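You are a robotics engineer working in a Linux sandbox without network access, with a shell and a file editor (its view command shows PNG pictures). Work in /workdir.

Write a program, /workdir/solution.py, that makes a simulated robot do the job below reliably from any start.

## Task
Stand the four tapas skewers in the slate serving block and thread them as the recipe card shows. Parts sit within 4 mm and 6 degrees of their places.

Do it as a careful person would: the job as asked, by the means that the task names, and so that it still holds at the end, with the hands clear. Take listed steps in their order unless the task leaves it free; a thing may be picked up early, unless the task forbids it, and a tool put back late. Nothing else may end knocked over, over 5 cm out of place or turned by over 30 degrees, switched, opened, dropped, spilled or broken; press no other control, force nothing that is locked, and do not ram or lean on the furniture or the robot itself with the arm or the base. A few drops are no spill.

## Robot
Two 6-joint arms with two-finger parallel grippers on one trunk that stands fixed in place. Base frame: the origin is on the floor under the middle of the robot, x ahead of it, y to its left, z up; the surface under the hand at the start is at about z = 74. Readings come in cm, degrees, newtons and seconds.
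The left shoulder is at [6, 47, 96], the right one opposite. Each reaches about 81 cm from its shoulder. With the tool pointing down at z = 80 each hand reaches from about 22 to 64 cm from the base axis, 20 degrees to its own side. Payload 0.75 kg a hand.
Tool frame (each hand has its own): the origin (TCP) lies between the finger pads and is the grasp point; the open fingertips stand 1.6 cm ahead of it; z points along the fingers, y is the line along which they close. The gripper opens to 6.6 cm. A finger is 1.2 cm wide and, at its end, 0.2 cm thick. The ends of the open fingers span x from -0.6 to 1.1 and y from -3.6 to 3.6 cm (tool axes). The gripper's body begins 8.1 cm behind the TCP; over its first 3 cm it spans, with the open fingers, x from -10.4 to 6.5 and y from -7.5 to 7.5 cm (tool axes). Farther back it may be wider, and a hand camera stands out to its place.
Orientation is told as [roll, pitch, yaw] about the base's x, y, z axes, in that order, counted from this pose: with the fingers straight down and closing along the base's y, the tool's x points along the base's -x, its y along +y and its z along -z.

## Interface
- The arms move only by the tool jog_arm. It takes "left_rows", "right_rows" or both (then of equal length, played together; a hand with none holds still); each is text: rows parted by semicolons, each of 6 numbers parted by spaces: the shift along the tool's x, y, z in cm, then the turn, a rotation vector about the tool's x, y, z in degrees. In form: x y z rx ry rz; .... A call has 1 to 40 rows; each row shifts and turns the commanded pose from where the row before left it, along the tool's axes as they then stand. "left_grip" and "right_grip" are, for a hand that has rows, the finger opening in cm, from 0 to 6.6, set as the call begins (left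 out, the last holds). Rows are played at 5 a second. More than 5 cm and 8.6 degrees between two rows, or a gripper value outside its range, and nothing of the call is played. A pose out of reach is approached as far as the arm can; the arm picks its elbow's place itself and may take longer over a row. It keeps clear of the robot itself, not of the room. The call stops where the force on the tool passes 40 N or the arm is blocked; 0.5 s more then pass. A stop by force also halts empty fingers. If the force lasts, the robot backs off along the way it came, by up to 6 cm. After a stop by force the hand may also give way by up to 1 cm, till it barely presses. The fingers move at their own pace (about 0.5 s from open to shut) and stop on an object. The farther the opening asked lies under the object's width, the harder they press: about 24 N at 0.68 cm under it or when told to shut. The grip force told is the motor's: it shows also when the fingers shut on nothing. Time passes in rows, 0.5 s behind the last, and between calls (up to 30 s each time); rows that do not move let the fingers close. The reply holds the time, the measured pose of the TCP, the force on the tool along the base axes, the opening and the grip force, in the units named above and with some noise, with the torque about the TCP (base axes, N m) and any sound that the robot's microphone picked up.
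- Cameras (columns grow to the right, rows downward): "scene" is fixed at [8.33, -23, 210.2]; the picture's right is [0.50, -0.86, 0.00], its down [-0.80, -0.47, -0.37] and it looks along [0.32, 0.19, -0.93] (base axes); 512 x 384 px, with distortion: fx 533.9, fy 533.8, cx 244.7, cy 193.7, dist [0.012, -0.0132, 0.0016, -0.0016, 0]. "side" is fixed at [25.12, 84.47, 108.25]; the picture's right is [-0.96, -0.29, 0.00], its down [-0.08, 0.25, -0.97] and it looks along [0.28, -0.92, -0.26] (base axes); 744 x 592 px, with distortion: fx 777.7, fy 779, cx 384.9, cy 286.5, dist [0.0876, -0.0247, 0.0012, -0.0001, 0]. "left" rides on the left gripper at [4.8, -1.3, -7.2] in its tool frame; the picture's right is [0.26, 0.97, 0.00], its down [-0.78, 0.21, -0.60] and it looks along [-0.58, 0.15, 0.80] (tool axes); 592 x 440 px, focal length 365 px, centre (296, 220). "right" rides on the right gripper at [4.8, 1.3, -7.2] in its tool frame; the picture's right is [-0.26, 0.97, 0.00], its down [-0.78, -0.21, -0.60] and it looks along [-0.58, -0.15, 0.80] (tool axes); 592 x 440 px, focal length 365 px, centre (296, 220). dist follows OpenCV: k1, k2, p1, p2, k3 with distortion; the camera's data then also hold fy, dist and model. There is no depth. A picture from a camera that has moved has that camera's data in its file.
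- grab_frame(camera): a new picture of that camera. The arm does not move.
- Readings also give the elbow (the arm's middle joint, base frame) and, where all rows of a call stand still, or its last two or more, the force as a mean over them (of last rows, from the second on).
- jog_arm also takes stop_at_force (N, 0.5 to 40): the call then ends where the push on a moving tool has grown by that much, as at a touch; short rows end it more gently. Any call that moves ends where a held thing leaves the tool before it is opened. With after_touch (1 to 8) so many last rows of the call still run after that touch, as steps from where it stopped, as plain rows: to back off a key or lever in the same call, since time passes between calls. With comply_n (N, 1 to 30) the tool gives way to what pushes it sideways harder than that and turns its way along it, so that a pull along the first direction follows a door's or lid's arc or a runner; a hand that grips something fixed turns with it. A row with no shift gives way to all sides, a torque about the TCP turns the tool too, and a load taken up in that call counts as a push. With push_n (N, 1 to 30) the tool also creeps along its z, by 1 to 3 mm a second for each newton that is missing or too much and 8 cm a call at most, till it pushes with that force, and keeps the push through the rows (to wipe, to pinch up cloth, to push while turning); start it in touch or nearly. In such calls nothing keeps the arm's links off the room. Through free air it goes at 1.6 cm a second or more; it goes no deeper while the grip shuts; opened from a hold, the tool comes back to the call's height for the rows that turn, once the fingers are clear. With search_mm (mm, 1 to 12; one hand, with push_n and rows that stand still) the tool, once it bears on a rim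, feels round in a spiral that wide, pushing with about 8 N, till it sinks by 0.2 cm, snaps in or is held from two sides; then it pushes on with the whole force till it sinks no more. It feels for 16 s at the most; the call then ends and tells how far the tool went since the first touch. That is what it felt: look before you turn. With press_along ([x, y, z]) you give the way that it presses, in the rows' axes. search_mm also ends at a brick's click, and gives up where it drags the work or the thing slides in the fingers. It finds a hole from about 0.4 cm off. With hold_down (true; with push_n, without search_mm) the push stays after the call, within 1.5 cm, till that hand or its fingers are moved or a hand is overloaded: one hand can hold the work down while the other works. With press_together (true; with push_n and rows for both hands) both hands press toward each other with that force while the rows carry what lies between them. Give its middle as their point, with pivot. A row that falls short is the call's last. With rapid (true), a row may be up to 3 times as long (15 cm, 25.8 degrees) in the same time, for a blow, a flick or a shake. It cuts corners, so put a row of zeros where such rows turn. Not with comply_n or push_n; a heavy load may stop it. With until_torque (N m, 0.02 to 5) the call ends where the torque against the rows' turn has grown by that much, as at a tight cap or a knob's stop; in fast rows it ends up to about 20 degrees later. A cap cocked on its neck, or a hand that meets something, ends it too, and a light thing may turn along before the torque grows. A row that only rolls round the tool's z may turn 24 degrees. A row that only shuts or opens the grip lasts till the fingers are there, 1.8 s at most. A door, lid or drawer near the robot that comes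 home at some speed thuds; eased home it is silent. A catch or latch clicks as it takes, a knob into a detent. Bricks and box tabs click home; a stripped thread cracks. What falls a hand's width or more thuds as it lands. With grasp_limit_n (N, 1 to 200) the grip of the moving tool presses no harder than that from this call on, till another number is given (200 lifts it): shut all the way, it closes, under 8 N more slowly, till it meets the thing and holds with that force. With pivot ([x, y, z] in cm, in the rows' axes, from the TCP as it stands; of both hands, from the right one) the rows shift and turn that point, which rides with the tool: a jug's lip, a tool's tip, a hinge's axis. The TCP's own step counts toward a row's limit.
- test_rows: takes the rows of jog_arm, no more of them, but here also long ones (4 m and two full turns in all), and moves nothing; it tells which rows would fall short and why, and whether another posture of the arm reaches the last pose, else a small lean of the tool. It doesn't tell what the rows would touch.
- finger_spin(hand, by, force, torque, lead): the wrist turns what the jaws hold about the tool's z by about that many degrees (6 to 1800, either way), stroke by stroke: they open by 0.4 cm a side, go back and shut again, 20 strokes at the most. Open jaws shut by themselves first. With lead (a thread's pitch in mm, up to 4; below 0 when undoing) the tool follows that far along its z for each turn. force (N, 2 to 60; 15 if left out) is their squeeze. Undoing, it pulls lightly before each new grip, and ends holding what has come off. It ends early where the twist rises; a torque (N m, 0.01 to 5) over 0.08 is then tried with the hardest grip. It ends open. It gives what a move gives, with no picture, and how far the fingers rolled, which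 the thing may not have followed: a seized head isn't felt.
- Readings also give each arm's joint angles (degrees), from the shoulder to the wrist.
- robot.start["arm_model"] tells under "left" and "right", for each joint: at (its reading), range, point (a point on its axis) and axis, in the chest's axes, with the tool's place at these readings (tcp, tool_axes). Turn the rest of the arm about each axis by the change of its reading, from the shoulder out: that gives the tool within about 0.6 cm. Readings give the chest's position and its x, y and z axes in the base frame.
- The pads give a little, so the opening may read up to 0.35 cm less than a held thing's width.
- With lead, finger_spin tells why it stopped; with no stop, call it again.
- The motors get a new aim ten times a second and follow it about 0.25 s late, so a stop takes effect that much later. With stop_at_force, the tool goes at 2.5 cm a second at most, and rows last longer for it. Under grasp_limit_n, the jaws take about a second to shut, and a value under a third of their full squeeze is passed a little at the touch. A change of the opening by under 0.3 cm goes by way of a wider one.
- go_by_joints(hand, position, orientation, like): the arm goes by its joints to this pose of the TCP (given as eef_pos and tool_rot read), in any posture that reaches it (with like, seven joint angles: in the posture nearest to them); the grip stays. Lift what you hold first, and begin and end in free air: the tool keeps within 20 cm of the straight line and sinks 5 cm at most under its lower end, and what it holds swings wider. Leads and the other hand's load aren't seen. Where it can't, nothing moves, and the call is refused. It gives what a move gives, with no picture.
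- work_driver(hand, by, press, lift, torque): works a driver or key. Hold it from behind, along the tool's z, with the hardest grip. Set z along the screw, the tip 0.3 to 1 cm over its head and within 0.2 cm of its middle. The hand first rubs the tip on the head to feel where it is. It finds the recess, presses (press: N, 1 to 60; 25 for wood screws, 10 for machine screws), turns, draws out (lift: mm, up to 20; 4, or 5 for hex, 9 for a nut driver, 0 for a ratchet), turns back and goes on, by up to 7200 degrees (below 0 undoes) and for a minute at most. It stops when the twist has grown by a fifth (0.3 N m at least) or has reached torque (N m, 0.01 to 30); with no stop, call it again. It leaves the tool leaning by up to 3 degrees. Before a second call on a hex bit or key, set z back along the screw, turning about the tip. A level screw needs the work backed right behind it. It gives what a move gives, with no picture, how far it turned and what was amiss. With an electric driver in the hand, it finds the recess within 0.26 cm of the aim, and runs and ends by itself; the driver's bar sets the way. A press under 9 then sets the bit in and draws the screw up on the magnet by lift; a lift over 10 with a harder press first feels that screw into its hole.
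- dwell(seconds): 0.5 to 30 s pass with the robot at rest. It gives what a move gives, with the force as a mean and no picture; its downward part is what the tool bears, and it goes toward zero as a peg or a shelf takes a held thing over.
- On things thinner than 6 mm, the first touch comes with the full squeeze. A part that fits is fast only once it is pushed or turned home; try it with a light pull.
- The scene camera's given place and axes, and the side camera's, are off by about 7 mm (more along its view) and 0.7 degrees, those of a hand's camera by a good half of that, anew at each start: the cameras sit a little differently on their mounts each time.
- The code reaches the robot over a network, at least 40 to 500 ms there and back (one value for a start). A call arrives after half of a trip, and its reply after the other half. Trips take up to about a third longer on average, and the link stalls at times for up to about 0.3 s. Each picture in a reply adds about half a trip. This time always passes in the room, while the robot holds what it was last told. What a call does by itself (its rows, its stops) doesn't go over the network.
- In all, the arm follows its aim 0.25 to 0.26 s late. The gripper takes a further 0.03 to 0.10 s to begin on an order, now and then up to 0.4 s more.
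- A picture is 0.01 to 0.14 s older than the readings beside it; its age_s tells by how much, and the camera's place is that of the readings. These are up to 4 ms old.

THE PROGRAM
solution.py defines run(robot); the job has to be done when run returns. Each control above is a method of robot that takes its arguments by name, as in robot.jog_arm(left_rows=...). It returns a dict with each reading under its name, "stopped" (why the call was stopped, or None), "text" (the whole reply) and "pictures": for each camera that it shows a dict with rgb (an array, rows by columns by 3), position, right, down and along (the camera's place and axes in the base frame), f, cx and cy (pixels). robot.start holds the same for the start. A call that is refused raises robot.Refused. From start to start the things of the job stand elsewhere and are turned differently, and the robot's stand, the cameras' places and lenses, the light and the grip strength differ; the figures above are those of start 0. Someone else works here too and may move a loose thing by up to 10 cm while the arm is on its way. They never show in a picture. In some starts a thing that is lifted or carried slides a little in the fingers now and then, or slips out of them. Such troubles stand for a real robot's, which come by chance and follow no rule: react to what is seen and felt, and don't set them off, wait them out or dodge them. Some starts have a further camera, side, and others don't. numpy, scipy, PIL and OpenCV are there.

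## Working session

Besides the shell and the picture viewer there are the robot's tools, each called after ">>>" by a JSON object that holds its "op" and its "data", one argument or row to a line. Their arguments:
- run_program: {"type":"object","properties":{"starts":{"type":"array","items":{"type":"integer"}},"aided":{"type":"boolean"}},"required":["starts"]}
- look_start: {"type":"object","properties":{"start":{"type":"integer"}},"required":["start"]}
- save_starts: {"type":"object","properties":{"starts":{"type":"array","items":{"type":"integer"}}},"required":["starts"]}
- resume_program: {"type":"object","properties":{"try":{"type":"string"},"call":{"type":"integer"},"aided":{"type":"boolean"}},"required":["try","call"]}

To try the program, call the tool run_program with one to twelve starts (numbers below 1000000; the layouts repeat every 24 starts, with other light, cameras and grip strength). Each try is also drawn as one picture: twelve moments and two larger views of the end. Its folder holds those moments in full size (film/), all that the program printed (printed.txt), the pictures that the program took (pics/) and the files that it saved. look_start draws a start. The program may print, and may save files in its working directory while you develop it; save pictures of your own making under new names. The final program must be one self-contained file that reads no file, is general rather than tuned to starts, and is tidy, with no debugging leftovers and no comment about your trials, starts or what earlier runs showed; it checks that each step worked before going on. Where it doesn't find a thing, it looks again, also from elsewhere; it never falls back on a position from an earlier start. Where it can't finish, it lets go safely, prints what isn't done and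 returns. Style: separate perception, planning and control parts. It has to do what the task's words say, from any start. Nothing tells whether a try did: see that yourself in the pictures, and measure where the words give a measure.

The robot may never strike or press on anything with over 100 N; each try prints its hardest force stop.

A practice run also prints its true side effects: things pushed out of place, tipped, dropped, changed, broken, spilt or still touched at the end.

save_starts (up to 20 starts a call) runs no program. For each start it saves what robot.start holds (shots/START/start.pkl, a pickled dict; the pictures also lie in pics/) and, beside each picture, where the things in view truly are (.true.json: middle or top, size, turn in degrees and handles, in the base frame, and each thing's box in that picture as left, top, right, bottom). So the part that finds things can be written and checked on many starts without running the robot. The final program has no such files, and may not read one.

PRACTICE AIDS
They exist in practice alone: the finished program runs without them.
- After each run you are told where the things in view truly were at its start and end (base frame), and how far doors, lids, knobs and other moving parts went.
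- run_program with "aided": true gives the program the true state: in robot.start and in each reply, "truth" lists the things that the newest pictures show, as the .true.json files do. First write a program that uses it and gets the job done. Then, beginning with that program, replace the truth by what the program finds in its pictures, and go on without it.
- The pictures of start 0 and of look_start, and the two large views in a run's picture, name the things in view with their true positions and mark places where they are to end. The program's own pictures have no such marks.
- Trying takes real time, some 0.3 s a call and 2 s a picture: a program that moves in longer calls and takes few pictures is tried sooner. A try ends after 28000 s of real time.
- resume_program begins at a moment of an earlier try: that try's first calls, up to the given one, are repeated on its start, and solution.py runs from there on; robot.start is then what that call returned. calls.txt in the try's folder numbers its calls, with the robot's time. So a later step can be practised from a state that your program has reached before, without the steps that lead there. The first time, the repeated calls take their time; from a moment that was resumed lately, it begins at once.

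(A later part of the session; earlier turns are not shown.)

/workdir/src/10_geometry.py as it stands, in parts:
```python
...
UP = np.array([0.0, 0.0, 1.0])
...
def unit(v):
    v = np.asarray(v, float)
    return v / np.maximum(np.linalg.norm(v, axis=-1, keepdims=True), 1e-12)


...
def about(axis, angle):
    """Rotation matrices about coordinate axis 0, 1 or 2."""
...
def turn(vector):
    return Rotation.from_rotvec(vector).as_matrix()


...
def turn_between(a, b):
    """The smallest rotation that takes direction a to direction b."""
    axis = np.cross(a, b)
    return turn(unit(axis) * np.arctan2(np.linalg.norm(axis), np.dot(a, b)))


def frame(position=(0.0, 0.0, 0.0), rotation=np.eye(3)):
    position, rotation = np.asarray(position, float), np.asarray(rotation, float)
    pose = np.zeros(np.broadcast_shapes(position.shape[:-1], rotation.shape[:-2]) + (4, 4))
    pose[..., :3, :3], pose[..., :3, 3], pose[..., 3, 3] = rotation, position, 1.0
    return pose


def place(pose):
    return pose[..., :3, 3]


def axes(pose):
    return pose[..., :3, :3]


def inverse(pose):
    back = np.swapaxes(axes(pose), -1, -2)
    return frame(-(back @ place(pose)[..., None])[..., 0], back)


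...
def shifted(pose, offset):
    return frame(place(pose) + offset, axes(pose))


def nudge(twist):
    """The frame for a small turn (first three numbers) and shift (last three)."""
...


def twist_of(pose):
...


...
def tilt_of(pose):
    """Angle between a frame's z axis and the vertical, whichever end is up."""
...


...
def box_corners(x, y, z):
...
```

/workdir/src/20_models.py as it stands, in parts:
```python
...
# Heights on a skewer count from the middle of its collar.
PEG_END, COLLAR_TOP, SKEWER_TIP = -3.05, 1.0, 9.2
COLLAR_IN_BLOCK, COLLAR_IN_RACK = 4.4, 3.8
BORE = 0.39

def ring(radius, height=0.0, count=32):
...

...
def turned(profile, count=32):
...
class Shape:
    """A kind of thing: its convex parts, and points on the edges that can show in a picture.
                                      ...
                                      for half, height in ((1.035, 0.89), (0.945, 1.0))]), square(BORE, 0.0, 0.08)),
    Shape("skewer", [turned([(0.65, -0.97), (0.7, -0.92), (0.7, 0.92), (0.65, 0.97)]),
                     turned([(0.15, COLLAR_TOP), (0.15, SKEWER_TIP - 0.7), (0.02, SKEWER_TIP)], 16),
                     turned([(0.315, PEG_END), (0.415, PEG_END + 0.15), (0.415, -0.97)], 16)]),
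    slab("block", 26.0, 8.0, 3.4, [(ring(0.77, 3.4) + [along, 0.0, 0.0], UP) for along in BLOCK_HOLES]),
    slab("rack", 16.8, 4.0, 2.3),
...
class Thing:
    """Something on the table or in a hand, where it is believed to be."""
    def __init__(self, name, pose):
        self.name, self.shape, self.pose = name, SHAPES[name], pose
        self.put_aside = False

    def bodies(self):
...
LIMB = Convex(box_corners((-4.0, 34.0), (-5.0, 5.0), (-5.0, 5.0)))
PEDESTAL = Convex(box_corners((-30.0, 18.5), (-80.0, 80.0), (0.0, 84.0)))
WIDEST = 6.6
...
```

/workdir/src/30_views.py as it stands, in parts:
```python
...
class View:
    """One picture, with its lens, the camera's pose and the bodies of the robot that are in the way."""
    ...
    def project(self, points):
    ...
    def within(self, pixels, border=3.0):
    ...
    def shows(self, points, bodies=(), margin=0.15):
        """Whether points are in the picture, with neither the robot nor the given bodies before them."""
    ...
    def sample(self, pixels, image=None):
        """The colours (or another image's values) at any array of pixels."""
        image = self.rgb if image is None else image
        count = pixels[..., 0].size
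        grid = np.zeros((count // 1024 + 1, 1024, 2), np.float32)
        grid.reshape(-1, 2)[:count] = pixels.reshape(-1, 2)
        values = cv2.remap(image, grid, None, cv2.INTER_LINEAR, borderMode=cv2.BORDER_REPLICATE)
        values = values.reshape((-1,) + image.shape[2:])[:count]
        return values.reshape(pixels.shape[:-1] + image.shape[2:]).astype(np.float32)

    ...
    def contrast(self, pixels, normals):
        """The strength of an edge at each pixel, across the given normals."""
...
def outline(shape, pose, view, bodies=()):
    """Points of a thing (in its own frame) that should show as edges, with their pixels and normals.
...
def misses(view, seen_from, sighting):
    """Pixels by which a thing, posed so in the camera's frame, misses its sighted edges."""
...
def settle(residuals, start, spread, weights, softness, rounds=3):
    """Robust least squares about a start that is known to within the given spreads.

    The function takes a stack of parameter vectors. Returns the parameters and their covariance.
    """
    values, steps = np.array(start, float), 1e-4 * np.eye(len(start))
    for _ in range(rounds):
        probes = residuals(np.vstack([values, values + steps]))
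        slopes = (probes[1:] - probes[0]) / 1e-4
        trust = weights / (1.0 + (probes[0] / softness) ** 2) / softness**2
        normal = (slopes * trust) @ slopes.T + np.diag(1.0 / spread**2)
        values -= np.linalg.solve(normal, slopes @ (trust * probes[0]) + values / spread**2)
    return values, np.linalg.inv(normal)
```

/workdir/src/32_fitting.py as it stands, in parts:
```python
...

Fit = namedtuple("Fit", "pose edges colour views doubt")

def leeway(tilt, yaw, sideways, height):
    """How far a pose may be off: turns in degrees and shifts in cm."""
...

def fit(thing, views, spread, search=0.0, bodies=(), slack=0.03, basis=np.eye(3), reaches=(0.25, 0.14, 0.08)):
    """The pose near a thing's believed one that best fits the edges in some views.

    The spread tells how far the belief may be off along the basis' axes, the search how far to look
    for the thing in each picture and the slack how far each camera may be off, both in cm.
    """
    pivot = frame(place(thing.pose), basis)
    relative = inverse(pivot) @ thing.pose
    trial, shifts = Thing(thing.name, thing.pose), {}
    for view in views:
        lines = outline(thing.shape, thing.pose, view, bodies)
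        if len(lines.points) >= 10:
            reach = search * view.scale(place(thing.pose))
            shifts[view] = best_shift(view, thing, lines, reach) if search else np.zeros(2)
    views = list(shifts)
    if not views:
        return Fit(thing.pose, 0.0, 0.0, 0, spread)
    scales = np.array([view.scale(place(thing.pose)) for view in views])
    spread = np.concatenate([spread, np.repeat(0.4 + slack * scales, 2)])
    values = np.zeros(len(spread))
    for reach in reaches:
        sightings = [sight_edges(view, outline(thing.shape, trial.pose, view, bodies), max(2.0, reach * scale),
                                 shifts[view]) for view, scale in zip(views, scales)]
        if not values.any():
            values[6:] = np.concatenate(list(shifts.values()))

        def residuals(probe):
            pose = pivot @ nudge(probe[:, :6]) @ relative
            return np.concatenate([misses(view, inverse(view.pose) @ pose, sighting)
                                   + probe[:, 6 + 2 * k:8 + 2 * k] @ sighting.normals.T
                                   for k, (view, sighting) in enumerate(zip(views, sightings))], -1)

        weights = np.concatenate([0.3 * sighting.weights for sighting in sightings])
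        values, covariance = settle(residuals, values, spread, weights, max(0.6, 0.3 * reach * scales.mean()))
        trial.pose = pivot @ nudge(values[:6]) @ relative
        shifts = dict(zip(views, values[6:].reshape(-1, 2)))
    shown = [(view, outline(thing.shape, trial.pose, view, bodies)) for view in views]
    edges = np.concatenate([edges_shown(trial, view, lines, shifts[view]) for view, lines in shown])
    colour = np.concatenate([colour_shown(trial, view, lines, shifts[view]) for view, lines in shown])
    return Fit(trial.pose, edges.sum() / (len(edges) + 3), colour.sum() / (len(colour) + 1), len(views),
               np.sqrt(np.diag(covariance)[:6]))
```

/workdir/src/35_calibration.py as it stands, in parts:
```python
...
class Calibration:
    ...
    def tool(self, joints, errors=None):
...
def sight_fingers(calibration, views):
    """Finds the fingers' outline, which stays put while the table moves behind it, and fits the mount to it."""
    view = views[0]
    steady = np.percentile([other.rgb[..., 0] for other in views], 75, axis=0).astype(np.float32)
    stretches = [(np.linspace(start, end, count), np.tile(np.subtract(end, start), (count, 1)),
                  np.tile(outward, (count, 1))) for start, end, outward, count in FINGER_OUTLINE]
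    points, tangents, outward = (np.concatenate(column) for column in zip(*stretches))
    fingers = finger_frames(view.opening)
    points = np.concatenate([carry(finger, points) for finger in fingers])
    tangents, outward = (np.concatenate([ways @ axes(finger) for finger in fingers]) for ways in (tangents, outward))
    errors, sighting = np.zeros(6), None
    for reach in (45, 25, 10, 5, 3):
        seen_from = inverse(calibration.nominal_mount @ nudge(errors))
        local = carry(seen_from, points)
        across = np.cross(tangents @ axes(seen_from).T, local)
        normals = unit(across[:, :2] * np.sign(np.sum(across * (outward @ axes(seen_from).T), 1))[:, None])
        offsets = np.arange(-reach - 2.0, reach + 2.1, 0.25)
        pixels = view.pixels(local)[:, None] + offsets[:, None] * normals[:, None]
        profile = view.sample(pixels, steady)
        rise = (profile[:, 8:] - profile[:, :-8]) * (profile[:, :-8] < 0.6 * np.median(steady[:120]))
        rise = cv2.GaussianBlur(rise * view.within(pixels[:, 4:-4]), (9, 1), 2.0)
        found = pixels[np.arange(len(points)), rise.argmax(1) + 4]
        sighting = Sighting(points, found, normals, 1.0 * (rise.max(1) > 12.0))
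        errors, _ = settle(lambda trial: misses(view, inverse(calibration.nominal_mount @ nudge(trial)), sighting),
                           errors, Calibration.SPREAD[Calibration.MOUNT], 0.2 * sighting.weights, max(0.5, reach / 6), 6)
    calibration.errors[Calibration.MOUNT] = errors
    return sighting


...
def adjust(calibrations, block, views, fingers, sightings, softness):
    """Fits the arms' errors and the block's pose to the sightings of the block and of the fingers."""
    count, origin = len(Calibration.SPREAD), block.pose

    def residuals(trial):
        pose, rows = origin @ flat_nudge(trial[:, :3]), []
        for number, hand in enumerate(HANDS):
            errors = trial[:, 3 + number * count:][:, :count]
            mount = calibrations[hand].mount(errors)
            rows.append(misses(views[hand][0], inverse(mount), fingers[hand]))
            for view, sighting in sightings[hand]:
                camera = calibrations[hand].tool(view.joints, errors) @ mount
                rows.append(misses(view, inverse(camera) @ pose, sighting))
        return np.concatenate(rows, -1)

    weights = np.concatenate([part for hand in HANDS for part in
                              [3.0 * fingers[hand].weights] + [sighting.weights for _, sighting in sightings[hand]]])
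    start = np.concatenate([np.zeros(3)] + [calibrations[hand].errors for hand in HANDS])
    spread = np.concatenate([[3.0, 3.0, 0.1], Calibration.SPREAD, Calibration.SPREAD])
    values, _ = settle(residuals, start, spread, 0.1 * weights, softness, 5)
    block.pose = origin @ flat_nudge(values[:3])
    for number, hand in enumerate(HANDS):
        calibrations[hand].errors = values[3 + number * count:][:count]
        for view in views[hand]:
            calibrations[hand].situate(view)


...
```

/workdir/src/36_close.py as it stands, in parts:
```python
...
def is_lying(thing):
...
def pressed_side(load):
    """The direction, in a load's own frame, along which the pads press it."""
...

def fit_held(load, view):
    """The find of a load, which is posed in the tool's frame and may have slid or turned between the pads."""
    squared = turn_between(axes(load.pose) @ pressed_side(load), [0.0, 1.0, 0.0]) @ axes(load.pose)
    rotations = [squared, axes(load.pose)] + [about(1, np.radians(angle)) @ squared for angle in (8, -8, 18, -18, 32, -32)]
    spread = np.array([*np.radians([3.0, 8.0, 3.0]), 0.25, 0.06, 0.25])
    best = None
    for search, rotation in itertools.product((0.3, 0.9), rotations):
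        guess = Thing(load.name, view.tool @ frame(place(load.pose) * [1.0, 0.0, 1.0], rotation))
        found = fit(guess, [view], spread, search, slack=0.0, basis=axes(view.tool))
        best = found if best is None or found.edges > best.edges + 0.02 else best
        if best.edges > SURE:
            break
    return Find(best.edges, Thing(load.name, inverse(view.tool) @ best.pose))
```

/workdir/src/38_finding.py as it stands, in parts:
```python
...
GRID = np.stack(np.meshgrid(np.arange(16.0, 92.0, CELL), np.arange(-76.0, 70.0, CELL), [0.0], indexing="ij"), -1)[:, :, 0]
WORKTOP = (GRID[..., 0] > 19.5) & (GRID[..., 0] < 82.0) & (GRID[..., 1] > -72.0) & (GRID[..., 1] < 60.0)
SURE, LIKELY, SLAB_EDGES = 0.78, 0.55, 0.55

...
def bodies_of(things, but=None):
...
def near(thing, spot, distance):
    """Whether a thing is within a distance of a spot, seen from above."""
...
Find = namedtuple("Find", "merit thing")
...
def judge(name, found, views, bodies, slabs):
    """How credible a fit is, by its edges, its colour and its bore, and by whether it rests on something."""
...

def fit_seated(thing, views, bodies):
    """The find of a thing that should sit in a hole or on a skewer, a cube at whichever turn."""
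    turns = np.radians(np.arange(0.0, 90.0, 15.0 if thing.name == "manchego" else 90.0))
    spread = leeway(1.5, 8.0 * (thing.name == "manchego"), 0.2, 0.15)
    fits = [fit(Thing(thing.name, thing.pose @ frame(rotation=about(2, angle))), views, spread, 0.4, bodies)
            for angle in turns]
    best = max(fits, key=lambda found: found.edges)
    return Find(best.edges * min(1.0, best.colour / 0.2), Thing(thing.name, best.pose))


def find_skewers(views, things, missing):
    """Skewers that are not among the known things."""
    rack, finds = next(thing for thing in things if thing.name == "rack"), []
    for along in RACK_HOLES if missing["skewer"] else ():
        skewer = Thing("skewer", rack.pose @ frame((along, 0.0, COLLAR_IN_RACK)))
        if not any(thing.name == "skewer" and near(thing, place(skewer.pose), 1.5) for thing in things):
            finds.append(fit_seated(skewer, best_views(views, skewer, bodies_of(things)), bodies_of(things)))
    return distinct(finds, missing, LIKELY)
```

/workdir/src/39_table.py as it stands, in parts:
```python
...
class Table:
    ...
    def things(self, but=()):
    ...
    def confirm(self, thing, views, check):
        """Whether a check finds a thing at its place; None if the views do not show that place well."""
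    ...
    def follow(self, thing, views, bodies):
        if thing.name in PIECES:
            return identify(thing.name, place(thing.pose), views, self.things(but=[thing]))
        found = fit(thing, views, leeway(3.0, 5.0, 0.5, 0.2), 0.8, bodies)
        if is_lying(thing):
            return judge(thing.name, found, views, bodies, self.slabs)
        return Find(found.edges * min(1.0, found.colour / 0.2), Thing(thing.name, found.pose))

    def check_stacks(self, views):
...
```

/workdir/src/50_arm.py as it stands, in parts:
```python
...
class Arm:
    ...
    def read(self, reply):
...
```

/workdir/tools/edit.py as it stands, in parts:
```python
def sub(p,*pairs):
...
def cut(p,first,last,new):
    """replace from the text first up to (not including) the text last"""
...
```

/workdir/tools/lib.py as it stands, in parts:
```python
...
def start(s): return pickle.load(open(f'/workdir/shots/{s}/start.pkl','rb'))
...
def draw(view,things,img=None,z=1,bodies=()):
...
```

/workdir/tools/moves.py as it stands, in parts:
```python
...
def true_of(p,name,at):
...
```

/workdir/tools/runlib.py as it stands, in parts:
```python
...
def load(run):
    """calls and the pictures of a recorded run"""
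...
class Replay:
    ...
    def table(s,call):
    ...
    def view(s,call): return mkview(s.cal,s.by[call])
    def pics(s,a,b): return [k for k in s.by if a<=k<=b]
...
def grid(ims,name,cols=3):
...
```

```bash
cd /workdir && cat > /tmp/b.py <<'E'
from moves import *
R=Replay('013_start20'); ims=[]
for call in (620,803):
    T=R.table(call); ks=R.pics(call-8,call)[-3:]; W=[R.view(k) for k in ks]; h=R.by[call]['cam']
    l=Thing('olive',frame([.4,0,1.],np.eye(3)))
    import re
    line=[x for x in open(R.run+'/notes.txt') if x.startswith('%d  held'%call)][0]; v=[np.array(x.split(),float) for x in re.findall(r'\[(.*?)\]',line)]; l.pose=frame(v[0],turn_between(UP,unit(v[1])))
    for v in W: v.screens+=Thing('olive',v.tool@l.pose).bodies()
    B=bodies_of([t for t in T.things(but=[T.block]) if near(t,place(T.stacks[0][0].pose),20) and t.name!='olive'])
    f=fit(T.block,W,leeway(.3,.5,.3,.2),.5,B); print(call,ks,f.edges,twist_of(inverse(T.block.pose)@f.pose),[len(outline(T.block.shape,T.block.pose,v,B).points) for v in W])
    ims+=[draw(v,[Thing('block',f.pose)],bodies=B) for v in W]
grid(ims,'a',3)
E
time ./py /tmp/b.py
```

```text
620 [616, 618, 620] 0.0 [0. 0. 0. 0. 0. 0.] [3, 1, 0]
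803 [799, 801, 803] 0.0 [0. 0. 0. 0. 0. 0.] [9, 4, 0]
real	0m0.921s
user	0m0.635s
sys	0m0.109s
```

View /workdir/view/a.png

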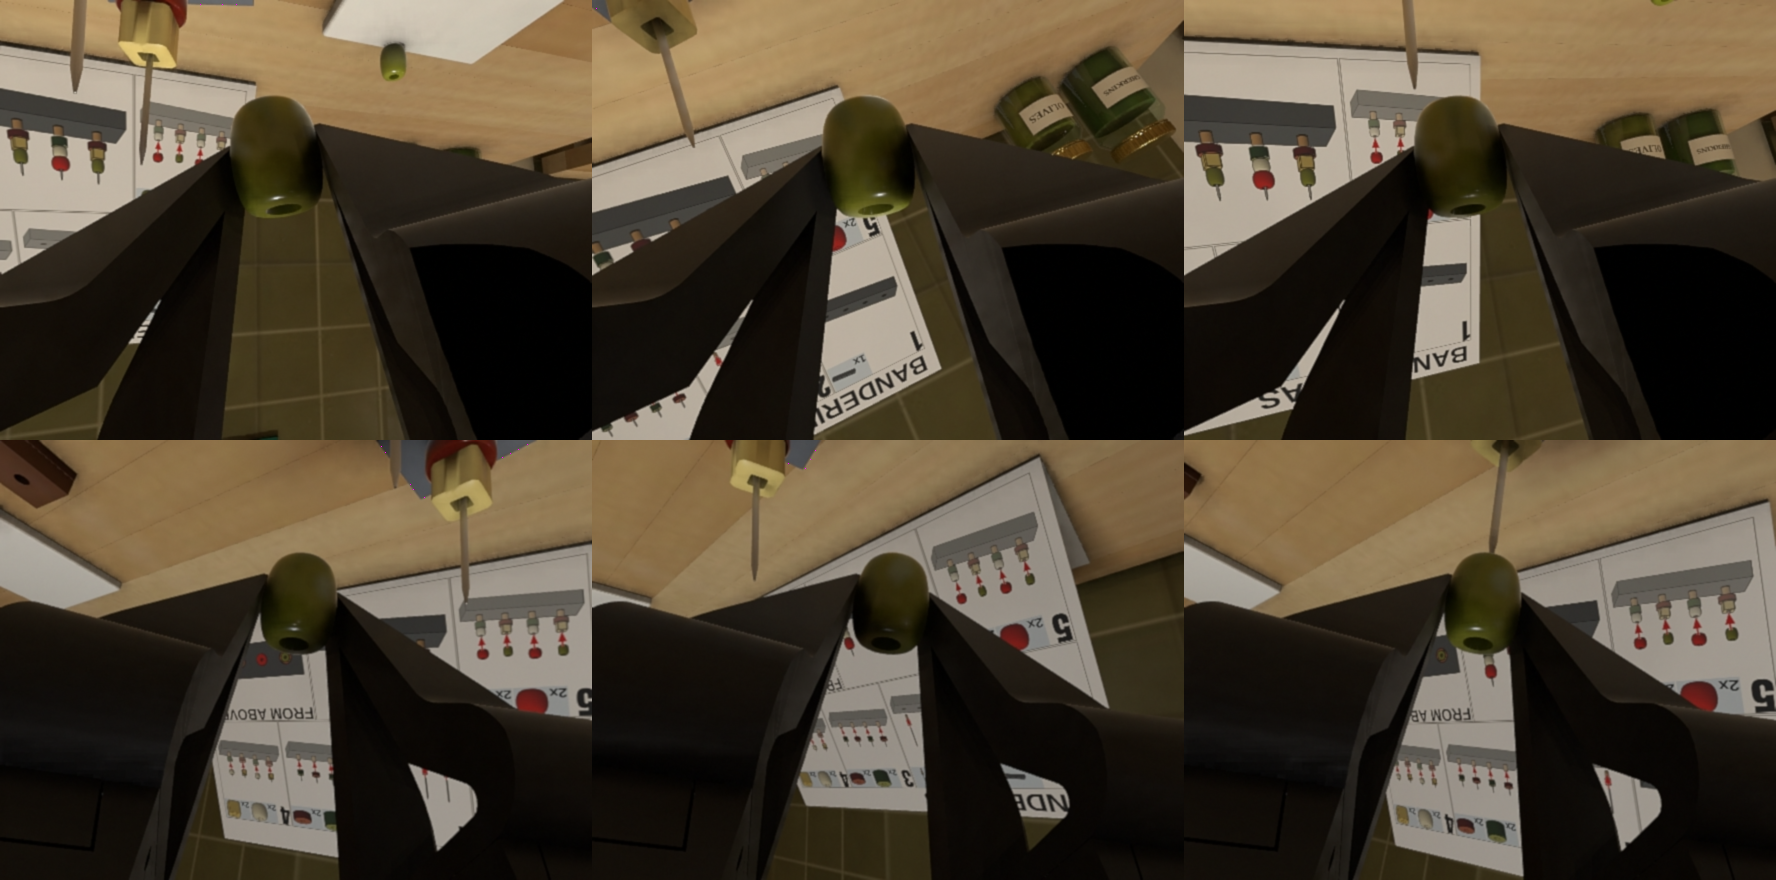

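```bash
cd /workdir && cat > /tmp/b.py <<'E'
from moves import *
R=Replay('013_start20'); T=R.table(1000); o=np.array([[17.3,-36.4,75.]]); ims=[]
for k in R.pics(850,1200):
    if R.by[k]['cam']=='scene': continue
    v=R.view(k)
    if v.shows(o)[0]:
        im=cv2.imread(R.by[k]['file']); cv2.circle(im,tuple(v.project(o)[0].astype(int)),22,(255,0,255),1)
        for x in (10,15,20):
            P=v.project(np.array([[x,y,74.] for y in range(-70,70,2)]))
            for p in P[v.within(P)]: cv2.circle(im,tuple(p.astype(int)),1,(255,255,0),-1)
        ims.append(im)
print(len(ims)); st=start(20); v=View(st['pictures']['scene']); im=st['pictures']['scene']['rgb'][...,::-1].copy()
for x in (10,15,20):
    P=v.project(np.array([[x,y,74.] for y in range(-70,70,2)]))
    for p in P[v.within(P)]: cv2.circle(im,tuple(p.astype(int)),1,(255,255,0),-1)
grid(ims[:3]+[cv2.resize(im,(592,440))],'a',2)
E
time ./py /tmp/b.py
```

```text
10
real	0m2.090s
user	0m1.851s
sys	0m0.149s
```

View /workdir/view/a.png

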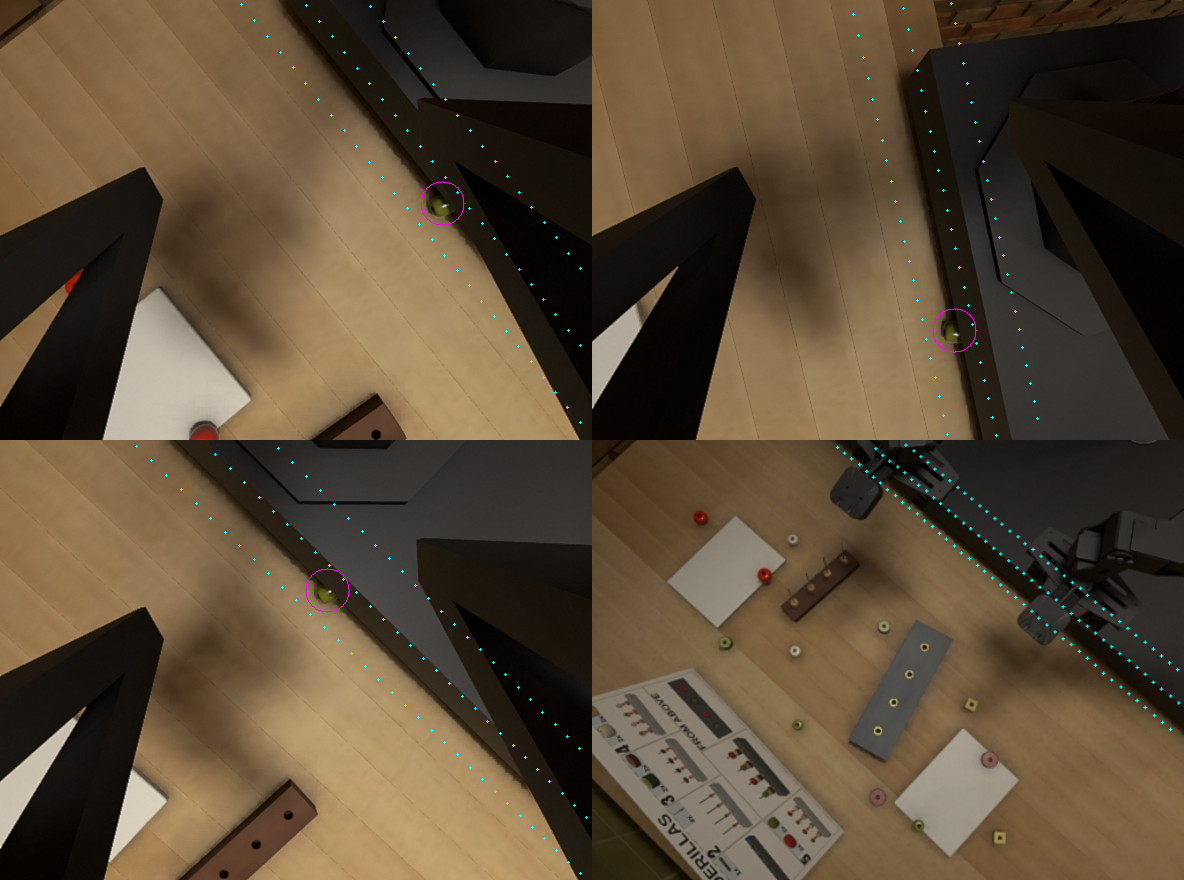

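```bash
cd /workdir && cat > /tmp/b.py <<'E'
from moves import *
for run in ('013_start20','013_start3'):
    R=Replay(run); T=R.table(100); V=[R.view(k) for k in R.pics(2,75) if R.by[k]['cam']!='scene']
    ys=np.arange(-55,55,1.); res=[]
    for x in np.arange(14,19,.25):
        for z in np.arange(74,90,.25):
            s=n=0
            for v in V:
                P=np.stack([0*ys+x,ys,0*ys+z],1); px=v.project(P); ok=v.within(px)
                if ok.sum()<8: continue
                t=unit(v.project(P+[0,.1,0])-px)[ok]; c=v.contrast(px[ok],t[:,::-1]*[1,-1]); s+=np.sum(c/(c+.1)); n+=ok.sum()
            res.append((s/max(n,1),x,z))
    res.sort(reverse=True); print(run,np.round(res[:8],2).tolist()); print([r for r in np.round(res,2).tolist() if r[2]>76][:6])
E
time ./py /tmp/b.py
```

```text
013_start20 [[0.79, 17.5, 74.0], [0.77, 17.5, 74.25], [0.77, 17.75, 74.25], [0.76, 17.75, 74.5], [0.76, 17.25, 74.0], [0.74, 17.0, 74.0], [0.73, 17.5, 74.5], [0.73, 17.75, 74.75]]
[[0.7, 17.5, 77.0], [0.69, 17.5, 83.25], [0.67, 17.75, 77.25], [0.67, 17.5, 76.75], [0.66, 18.5, 76.25], [0.66, 18.75, 77.75]]
013_start3 [[0.71, 17.0, 74.0], [0.71, 17.0, 74.25], [0.69, 17.25, 74.5], [0.69, 16.75, 74.0], [0.68, 17.25, 74.25], [0.68, 17.25, 74.75], [0.67, 17.0, 74.5], [0.66, 17.5, 75.0]]
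[[0.59, 17.75, 76.25], [0.59, 18.25, 76.25], [0.58, 18.0, 76.25], [0.58, 17.25, 77.25], [0.58, 18.25, 76.5], [0.58, 17.0, 76.75]]
real	0m6.569s
user	0m6.278s
sys	0m0.140s
```

```bash
cd /workdir && grep -n "doubt\b\|\.views\b" src/*.py | head; cat > /tmp/a.py <<'E'
from edit import *
sub('src/32_fitting.py',
('Fit = namedtuple("Fit", "pose edges colour views doubt")','Fit = namedtuple("Fit", "pose edges colour")'),
('slack=0.03, basis=np.eye(3), reaches','slack=0.03, pivot=None, reaches'),
('''The spread tells how far the belief may be off along the basis' axes, the search how far to look
    for the thing in each picture and the slack how far each camera may be off, both in cm.''',
'''The spread tells how far the belief may be off in the pivot's frame, the search how far to look
    for the thing in each picture and the slack how far each camera may be off, both in cm.'''),
('''    pivot = frame(place(thing.pose), basis)
''','''    pivot = frame(place(thing.pose)) if pivot is None else pivot
'''),
('''    views = list(shifts)
    if not views:
        return Fit(thing.pose, 0.0, 0.0, 0, spread)
''','''    slack = np.broadcast_to(slack, len(views))[[view in shifts for view in views]]
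    views = list(shifts)
    if not views:
        return Fit(thing.pose, 0.0, 0.0)
'''),
('values, covariance = settle(','values = settle('),
('''colour.sum() / (len(colour) + 1), len(views),
               np.sqrt(np.diag(covariance)[:6]))''','colour.sum() / (len(colour) + 1))'))
sub('src/30_views.py',(' The function takes a stack of parameter vectors. Returns the parameters and their covariance.',' The function for the residuals takes a stack of parameter vectors.'),('    return values, np.linalg.inv(normal)','    return values'))
sub('src/35_calibration.py',('''errors, _ = settle(lambda trial: misses(view, inverse(calibration.nominal_mount @ nudge(trial)), sighting),
                           errors,''','''errors = settle(lambda trial: misses(view, inverse(calibration.nominal_mount @ nudge(trial)), sighting),
                        errors,'''),('values, _ = settle(','values = settle('))
sub('src/20_models.py',
('PEG_END, COLLAR_TOP, SKEWER_TIP = -3.05, 1.0, 9.2','PEG_END, PEG_MIDDLE, COLLAR_TOP, SKEWER_TIP = -3.0, -2.1, 1.0, 9.2'),
('turned([(0.65, -0.97), (0.7, -0.92), (0.7, 0.92), (0.65, 0.97)])','turned([(0.64, -0.96), (0.69, -0.91), (0.69, 0.91), (0.64, 0.96)])'),
('''turned([(0.315, PEG_END), (0.415, PEG_END + 0.15), (0.415, -0.97)], 16)]),
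''','''turned([(0.31, PEG_END), (0.405, PEG_END + 0.15), (0.405, -0.96)], 16)]),
    Shape("point", [turned([(0.15, -0.3), (0.15, 1.0), (0.02, POINT_LENGTH)], 16)]),
'''),
('BORE = 0.39','BORE, POINT_LENGTH = 0.39, 1.7'),
('        self.put_aside = False\n','        self.put_aside, self.failed_picks = False, []\n'),
('box_corners((-30.0, 18.5), (-80.0, 80.0), (0.0, 84.0))','box_corners((-30.0, 17.7), (-80.0, 80.0), (0.0, 83.7))'))
cut('src/36_close.py','def fit_held(',None,'''def fit_held(load, view):
    """The find of a load, which is posed in the tool's frame and may have slid or turned between the pads."""
    centre = place(load.pose) * [1.0, 0.0, 1.0]
    squared = turn_between(axes(load.pose) @ pressed_side(load), [0.0, 1.0, 0.0]) @ axes(load.pose)
    swung = about(1, np.radians([8, -8, 18, -18, 32, -32, 50, -50, 70, -70, 90])) @ squared
    spread, best = np.array([*np.radians([3.0, 6.0, 3.0]), 0.25, 0.06, 0.25]), None
    for rotation, search in itertools.product([squared, axes(load.pose), *swung], (0.3, 1.0)):
        guess = Thing(load.name, view.tool @ frame(centre, rotation))
        found = fit(guess, [view], spread, search, slack=0.0, pivot=view.tool @ frame(centre))
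        best = found if best is None or found.edges > best.edges + 0.04 else best
        if best.edges > CERTAIN:
            break
    # One picture tells little of distance, so a load that has not moved across the line of sight keeps most of it.
    pose = inverse(view.tool) @ best.pose
    sight, shift = unit(centre - place(inverse(view.tool) @ view.pose)), place(pose) - centre
    if np.linalg.norm(np.cross(sight, shift)) < 0.2:
        pose = shifted(pose, -0.65 * (shift @ sight) * sight)
    return Find(best.edges, Thing(load.name, pose))


def along_axis(thing, height):
    """The point at a height on a thing's own axis."""
    return place(thing.pose) + height * thing.pose[:3, 2]


def fit_standing(skewer, views, bodies, slack=0.03):
    """The fit of a skewer that stands in a hole, upright or leaning as far as the hole lets it."""
    foot, best = frame(along_axis(skewer, PEG_MIDDLE)), None
    leans = np.radians(np.concatenate([np.zeros((1, 3)), ring(4.5, count=8), ring(8.0, count=12)]))
    for pose in [skewer.pose, *(foot @ frame(rotation=turn(leans)) @ frame(-PEG_MIDDLE * UP))]:
        found = fit(Thing("skewer", pose), views, leeway(2.0, 0.0, 0.2, 0.12), 0.35, bodies, slack, foot, (0.12, 0.1, 0.07))
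        best = found if best is None or found.edges > best.edges + 0.02 else best
        if best.edges > CERTAIN:
            break
    return best


def fit_seated(thing, views, bodies):
    """The find of a thing that should sit in a hole or on a skewer, a cube at whichever turn."""
    if thing.name == "skewer":
        best = fit_standing(thing, views, bodies)
    else:
        turns = np.radians(np.arange(0.0, 90.0, 15.0 if thing.name == "manchego" else 90.0))
        spread = leeway(2.5, 8.0 * (thing.name == "manchego"), 0.35, 0.12)
        best = max((fit(Thing(thing.name, thing.pose @ frame(rotation=about(2, angle))), views, spread, search, bodies)
                    for angle in turns for search in (0.3, 0.8)), key=lambda found: found.edges)
    return Find(best.edges * min(1.0, 0.5 + best.colour / 0.2), Thing(thing.name, best.pose))
''')
cut('src/38_finding.py','def fit_seated(','def find_skewers(','')
sub('src/38_finding.py',('SURE, LIKELY, SLAB_EDGES = 0.78, 0.55, 0.55','CERTAIN, SURE, LIKELY, SLAB_EDGES = 0.85, 0.78, 0.55, 0.55'),('(GRID[..., 0] > 19.5)','(GRID[..., 0] > 17.2)'))
sub('src/39_table.py',('''        found = fit(thing, views, leeway(3.0, 5.0, 0.5, 0.2), 0.8, bodies)
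        if is_lying(thing):
            return judge(thing.name, found, views, bodies, self.slabs)
        return Find(found.edges * min(1.0, found.colour / 0.2), Thing(thing.name, found.pose))
''','''        found = fit(thing, views, leeway(3.0, 5.0, 0.5, 0.2), 0.8, bodies)
        if is_lying(thing):
            return judge(thing.name, found, views, bodies, self.slabs)
        return max(fit_seated(thing, views, bodies), fit_seated(Thing(thing.name, found.pose), views, bodies), key=merit_of)
'''))
E
./py /tmp/a.py; cat > /tmp/b.py <<'E'
from moves import *
import re
# lean from the surveys and from the threading views, against truth
for run in ('013_start20','013_start3','013_start7'):
    R=Replay(run); L=open(R.run+'/notes.txt').read().split('\n')
    for l in L:
        m=re.match(r'(\d+) update (\d+) views',l)
        if not m: continue
        c,n=map(int,m.groups()); T=R.table(c); ks=[k for k in R.pics(0,c) if R.by[k]['cam']!='scene'][-n:] if n else []; V=[R.view(k) for k in ks]; out=''
        if run=='013_start20' and c>850 or n>20 and c>100: continue
        for sk in [s[0] for s in T.stacks if s]+[t for t in T.loose if t.name=='skewer']:
            got=[]
            def chk(t,v,b): t0=time.time(); f=fit_seated(t,v,b); got.append((f,len(v),time.time()-t0)); return f
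            T.confirm(sk,V,chk)
            if got:
                f,nv,dt=got[0]; tt=[true_of(R.by[k],'skewer',place(sk.pose)+3.1*UP) for k in ks]; tt=[t for t in tt if t]
                out+=' | %.2f t%.1f/%s v%d %.1fs'%(f.merit,np.degrees(tilt_of(f.thing.pose)),tt[-1]['tilt'] if tt else '-',nv,dt)
        print(run[4:],c,out,flush=True)
E
time ./py /tmp/b.py
```

```text
src/32_fitting.py:7:Fit = namedtuple("Fit", "pose edges colour views doubt")
start20 72  | 0.92 t0.3/0 v4 0.0s | 0.89 t0.3/0 v4 0.0s | 0.90 t0.3/0 v3 0.0s | 0.89 t0.4/0 v3 0.0s
start20 289  | 0.89 t3.7/4 v3 0.0s | 0.92 t0.2/0 v3 0.0s | 0.93 t0.1/0 v3 0.0s | 0.94 t0.4/0 v3 0.0s
start20 469  | 0.89 t6.1/5 v2 0.1s | 0.88 t3.8/4 v3 0.2s | 0.92 t4.7/5 v3 0.1s | 0.77 t0.2/0 v2 0.4s
start20 573  | 0.86 t5.3/6 v2 0.1s | 0.82 t0.4/0 v2 0.5s | 0.92 t5.0/5 v2 0.1s | 0.86 t0.2/0 v2 0.0s
start20 633  | 0.90 t5.9/6 v4 0.2s | 0.91 t0.2/0 v3 0.0s | 0.89 t0.4/0 v2 0.0s
start20 652  | 0.90 t4.9/6 v3 0.1s | 0.92 t0.7/0 v3 0.0s | 0.86 t0.3/0 v2 0.0s
start20 670  | 0.83 t0.3/0 v3 0.7s | 0.87 t0.3/0 v2 0.0s
start20 683  | 0.88 t6.9/6 v3 0.3s | 0.90 t0.8/0 v2 0.0s
start20 814  | 0.88 t5.5/6 v2 0.1s | 0.93 t1.0/0 v2 0.0s
start3 79  | 0.89 t0.8/0 v4 0.0s | 0.88 t0.4/0 v4 0.0s | 0.88 t0.7/0 v3 0.0s | 0.89 t0.2/0 v4 0.0s
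start3 132  | 0.92 t0.2/0 v3 0.0s | 0.74 t1.7/0 v3 0.7s | 0.94 t8.4/8 v3 0.5s
start3 243  | 0.94 t0.1/0 v3 0.0s | 0.92 t0.2/0 v3 0.0s | 0.92 t8.3/8 v3 0.4s
start3 306  | 0.90 t0.1/0 v3 0.0s | 0.89 t0.2/0 v3 0.0s | 0.85 t7.5/8 v3 0.0s
start3 384  | 0.94 t0.0/0 v3 0.0s | 0.92 t8.3/8 v3 0.0s
start3 511  | 0.91 t0.3/0 v3 0.0s | 0.92 t0.3/0 v3 0.0s | 0.94 t0.3/0 v3 0.0s
start3 547  | 0.85 t0.6/0 v2 0.4s | 0.92 t0.3/0 v3 0.0s | 0.80 t0.5/0 v3 0.6s
start3 855  | 0.88 t3.5/4 v2 0.0s
start3 878  | 0.86 t4.3/4 v2 0.2s
start3 901  | 0.77 t0.6/0 v2 0.4s
start3 917  | 0.86 t6.3/4 v3 0.6s
start3 934  | 0.85 t0.9/0 v2 0.0s | 0.76 t4.3/4 v2 0.6s
start3 950  | 0.69 t3.4/4 v3 0.6s
start3 1019  | 0.91 t0.2/0 v2 0.0s | 0.88 t4.5/4 v3 0.3s
start3 1038 
start3 1055  | 0.64 t3.5/4 v2 0.5s
start7 72  | 0.92 t0.2/0 v4 0.0s | 0.92 t0.2/0 v4 0.1s | 0.91 t0.3/0 v4 0.0s | 0.88 t0.2/0 v4 0.0s
start7 209  | 0.89 t0.1/0 v2 0.0s
start7 240  | 0.91 t0.6/0 v2 0.0s | 0.89 t0.2/0 v2 0.0s | 0.90 t0.3/0 v2 0.0s
real	0m15.281s
user	0m14.946s
sys	0m0.332s
```

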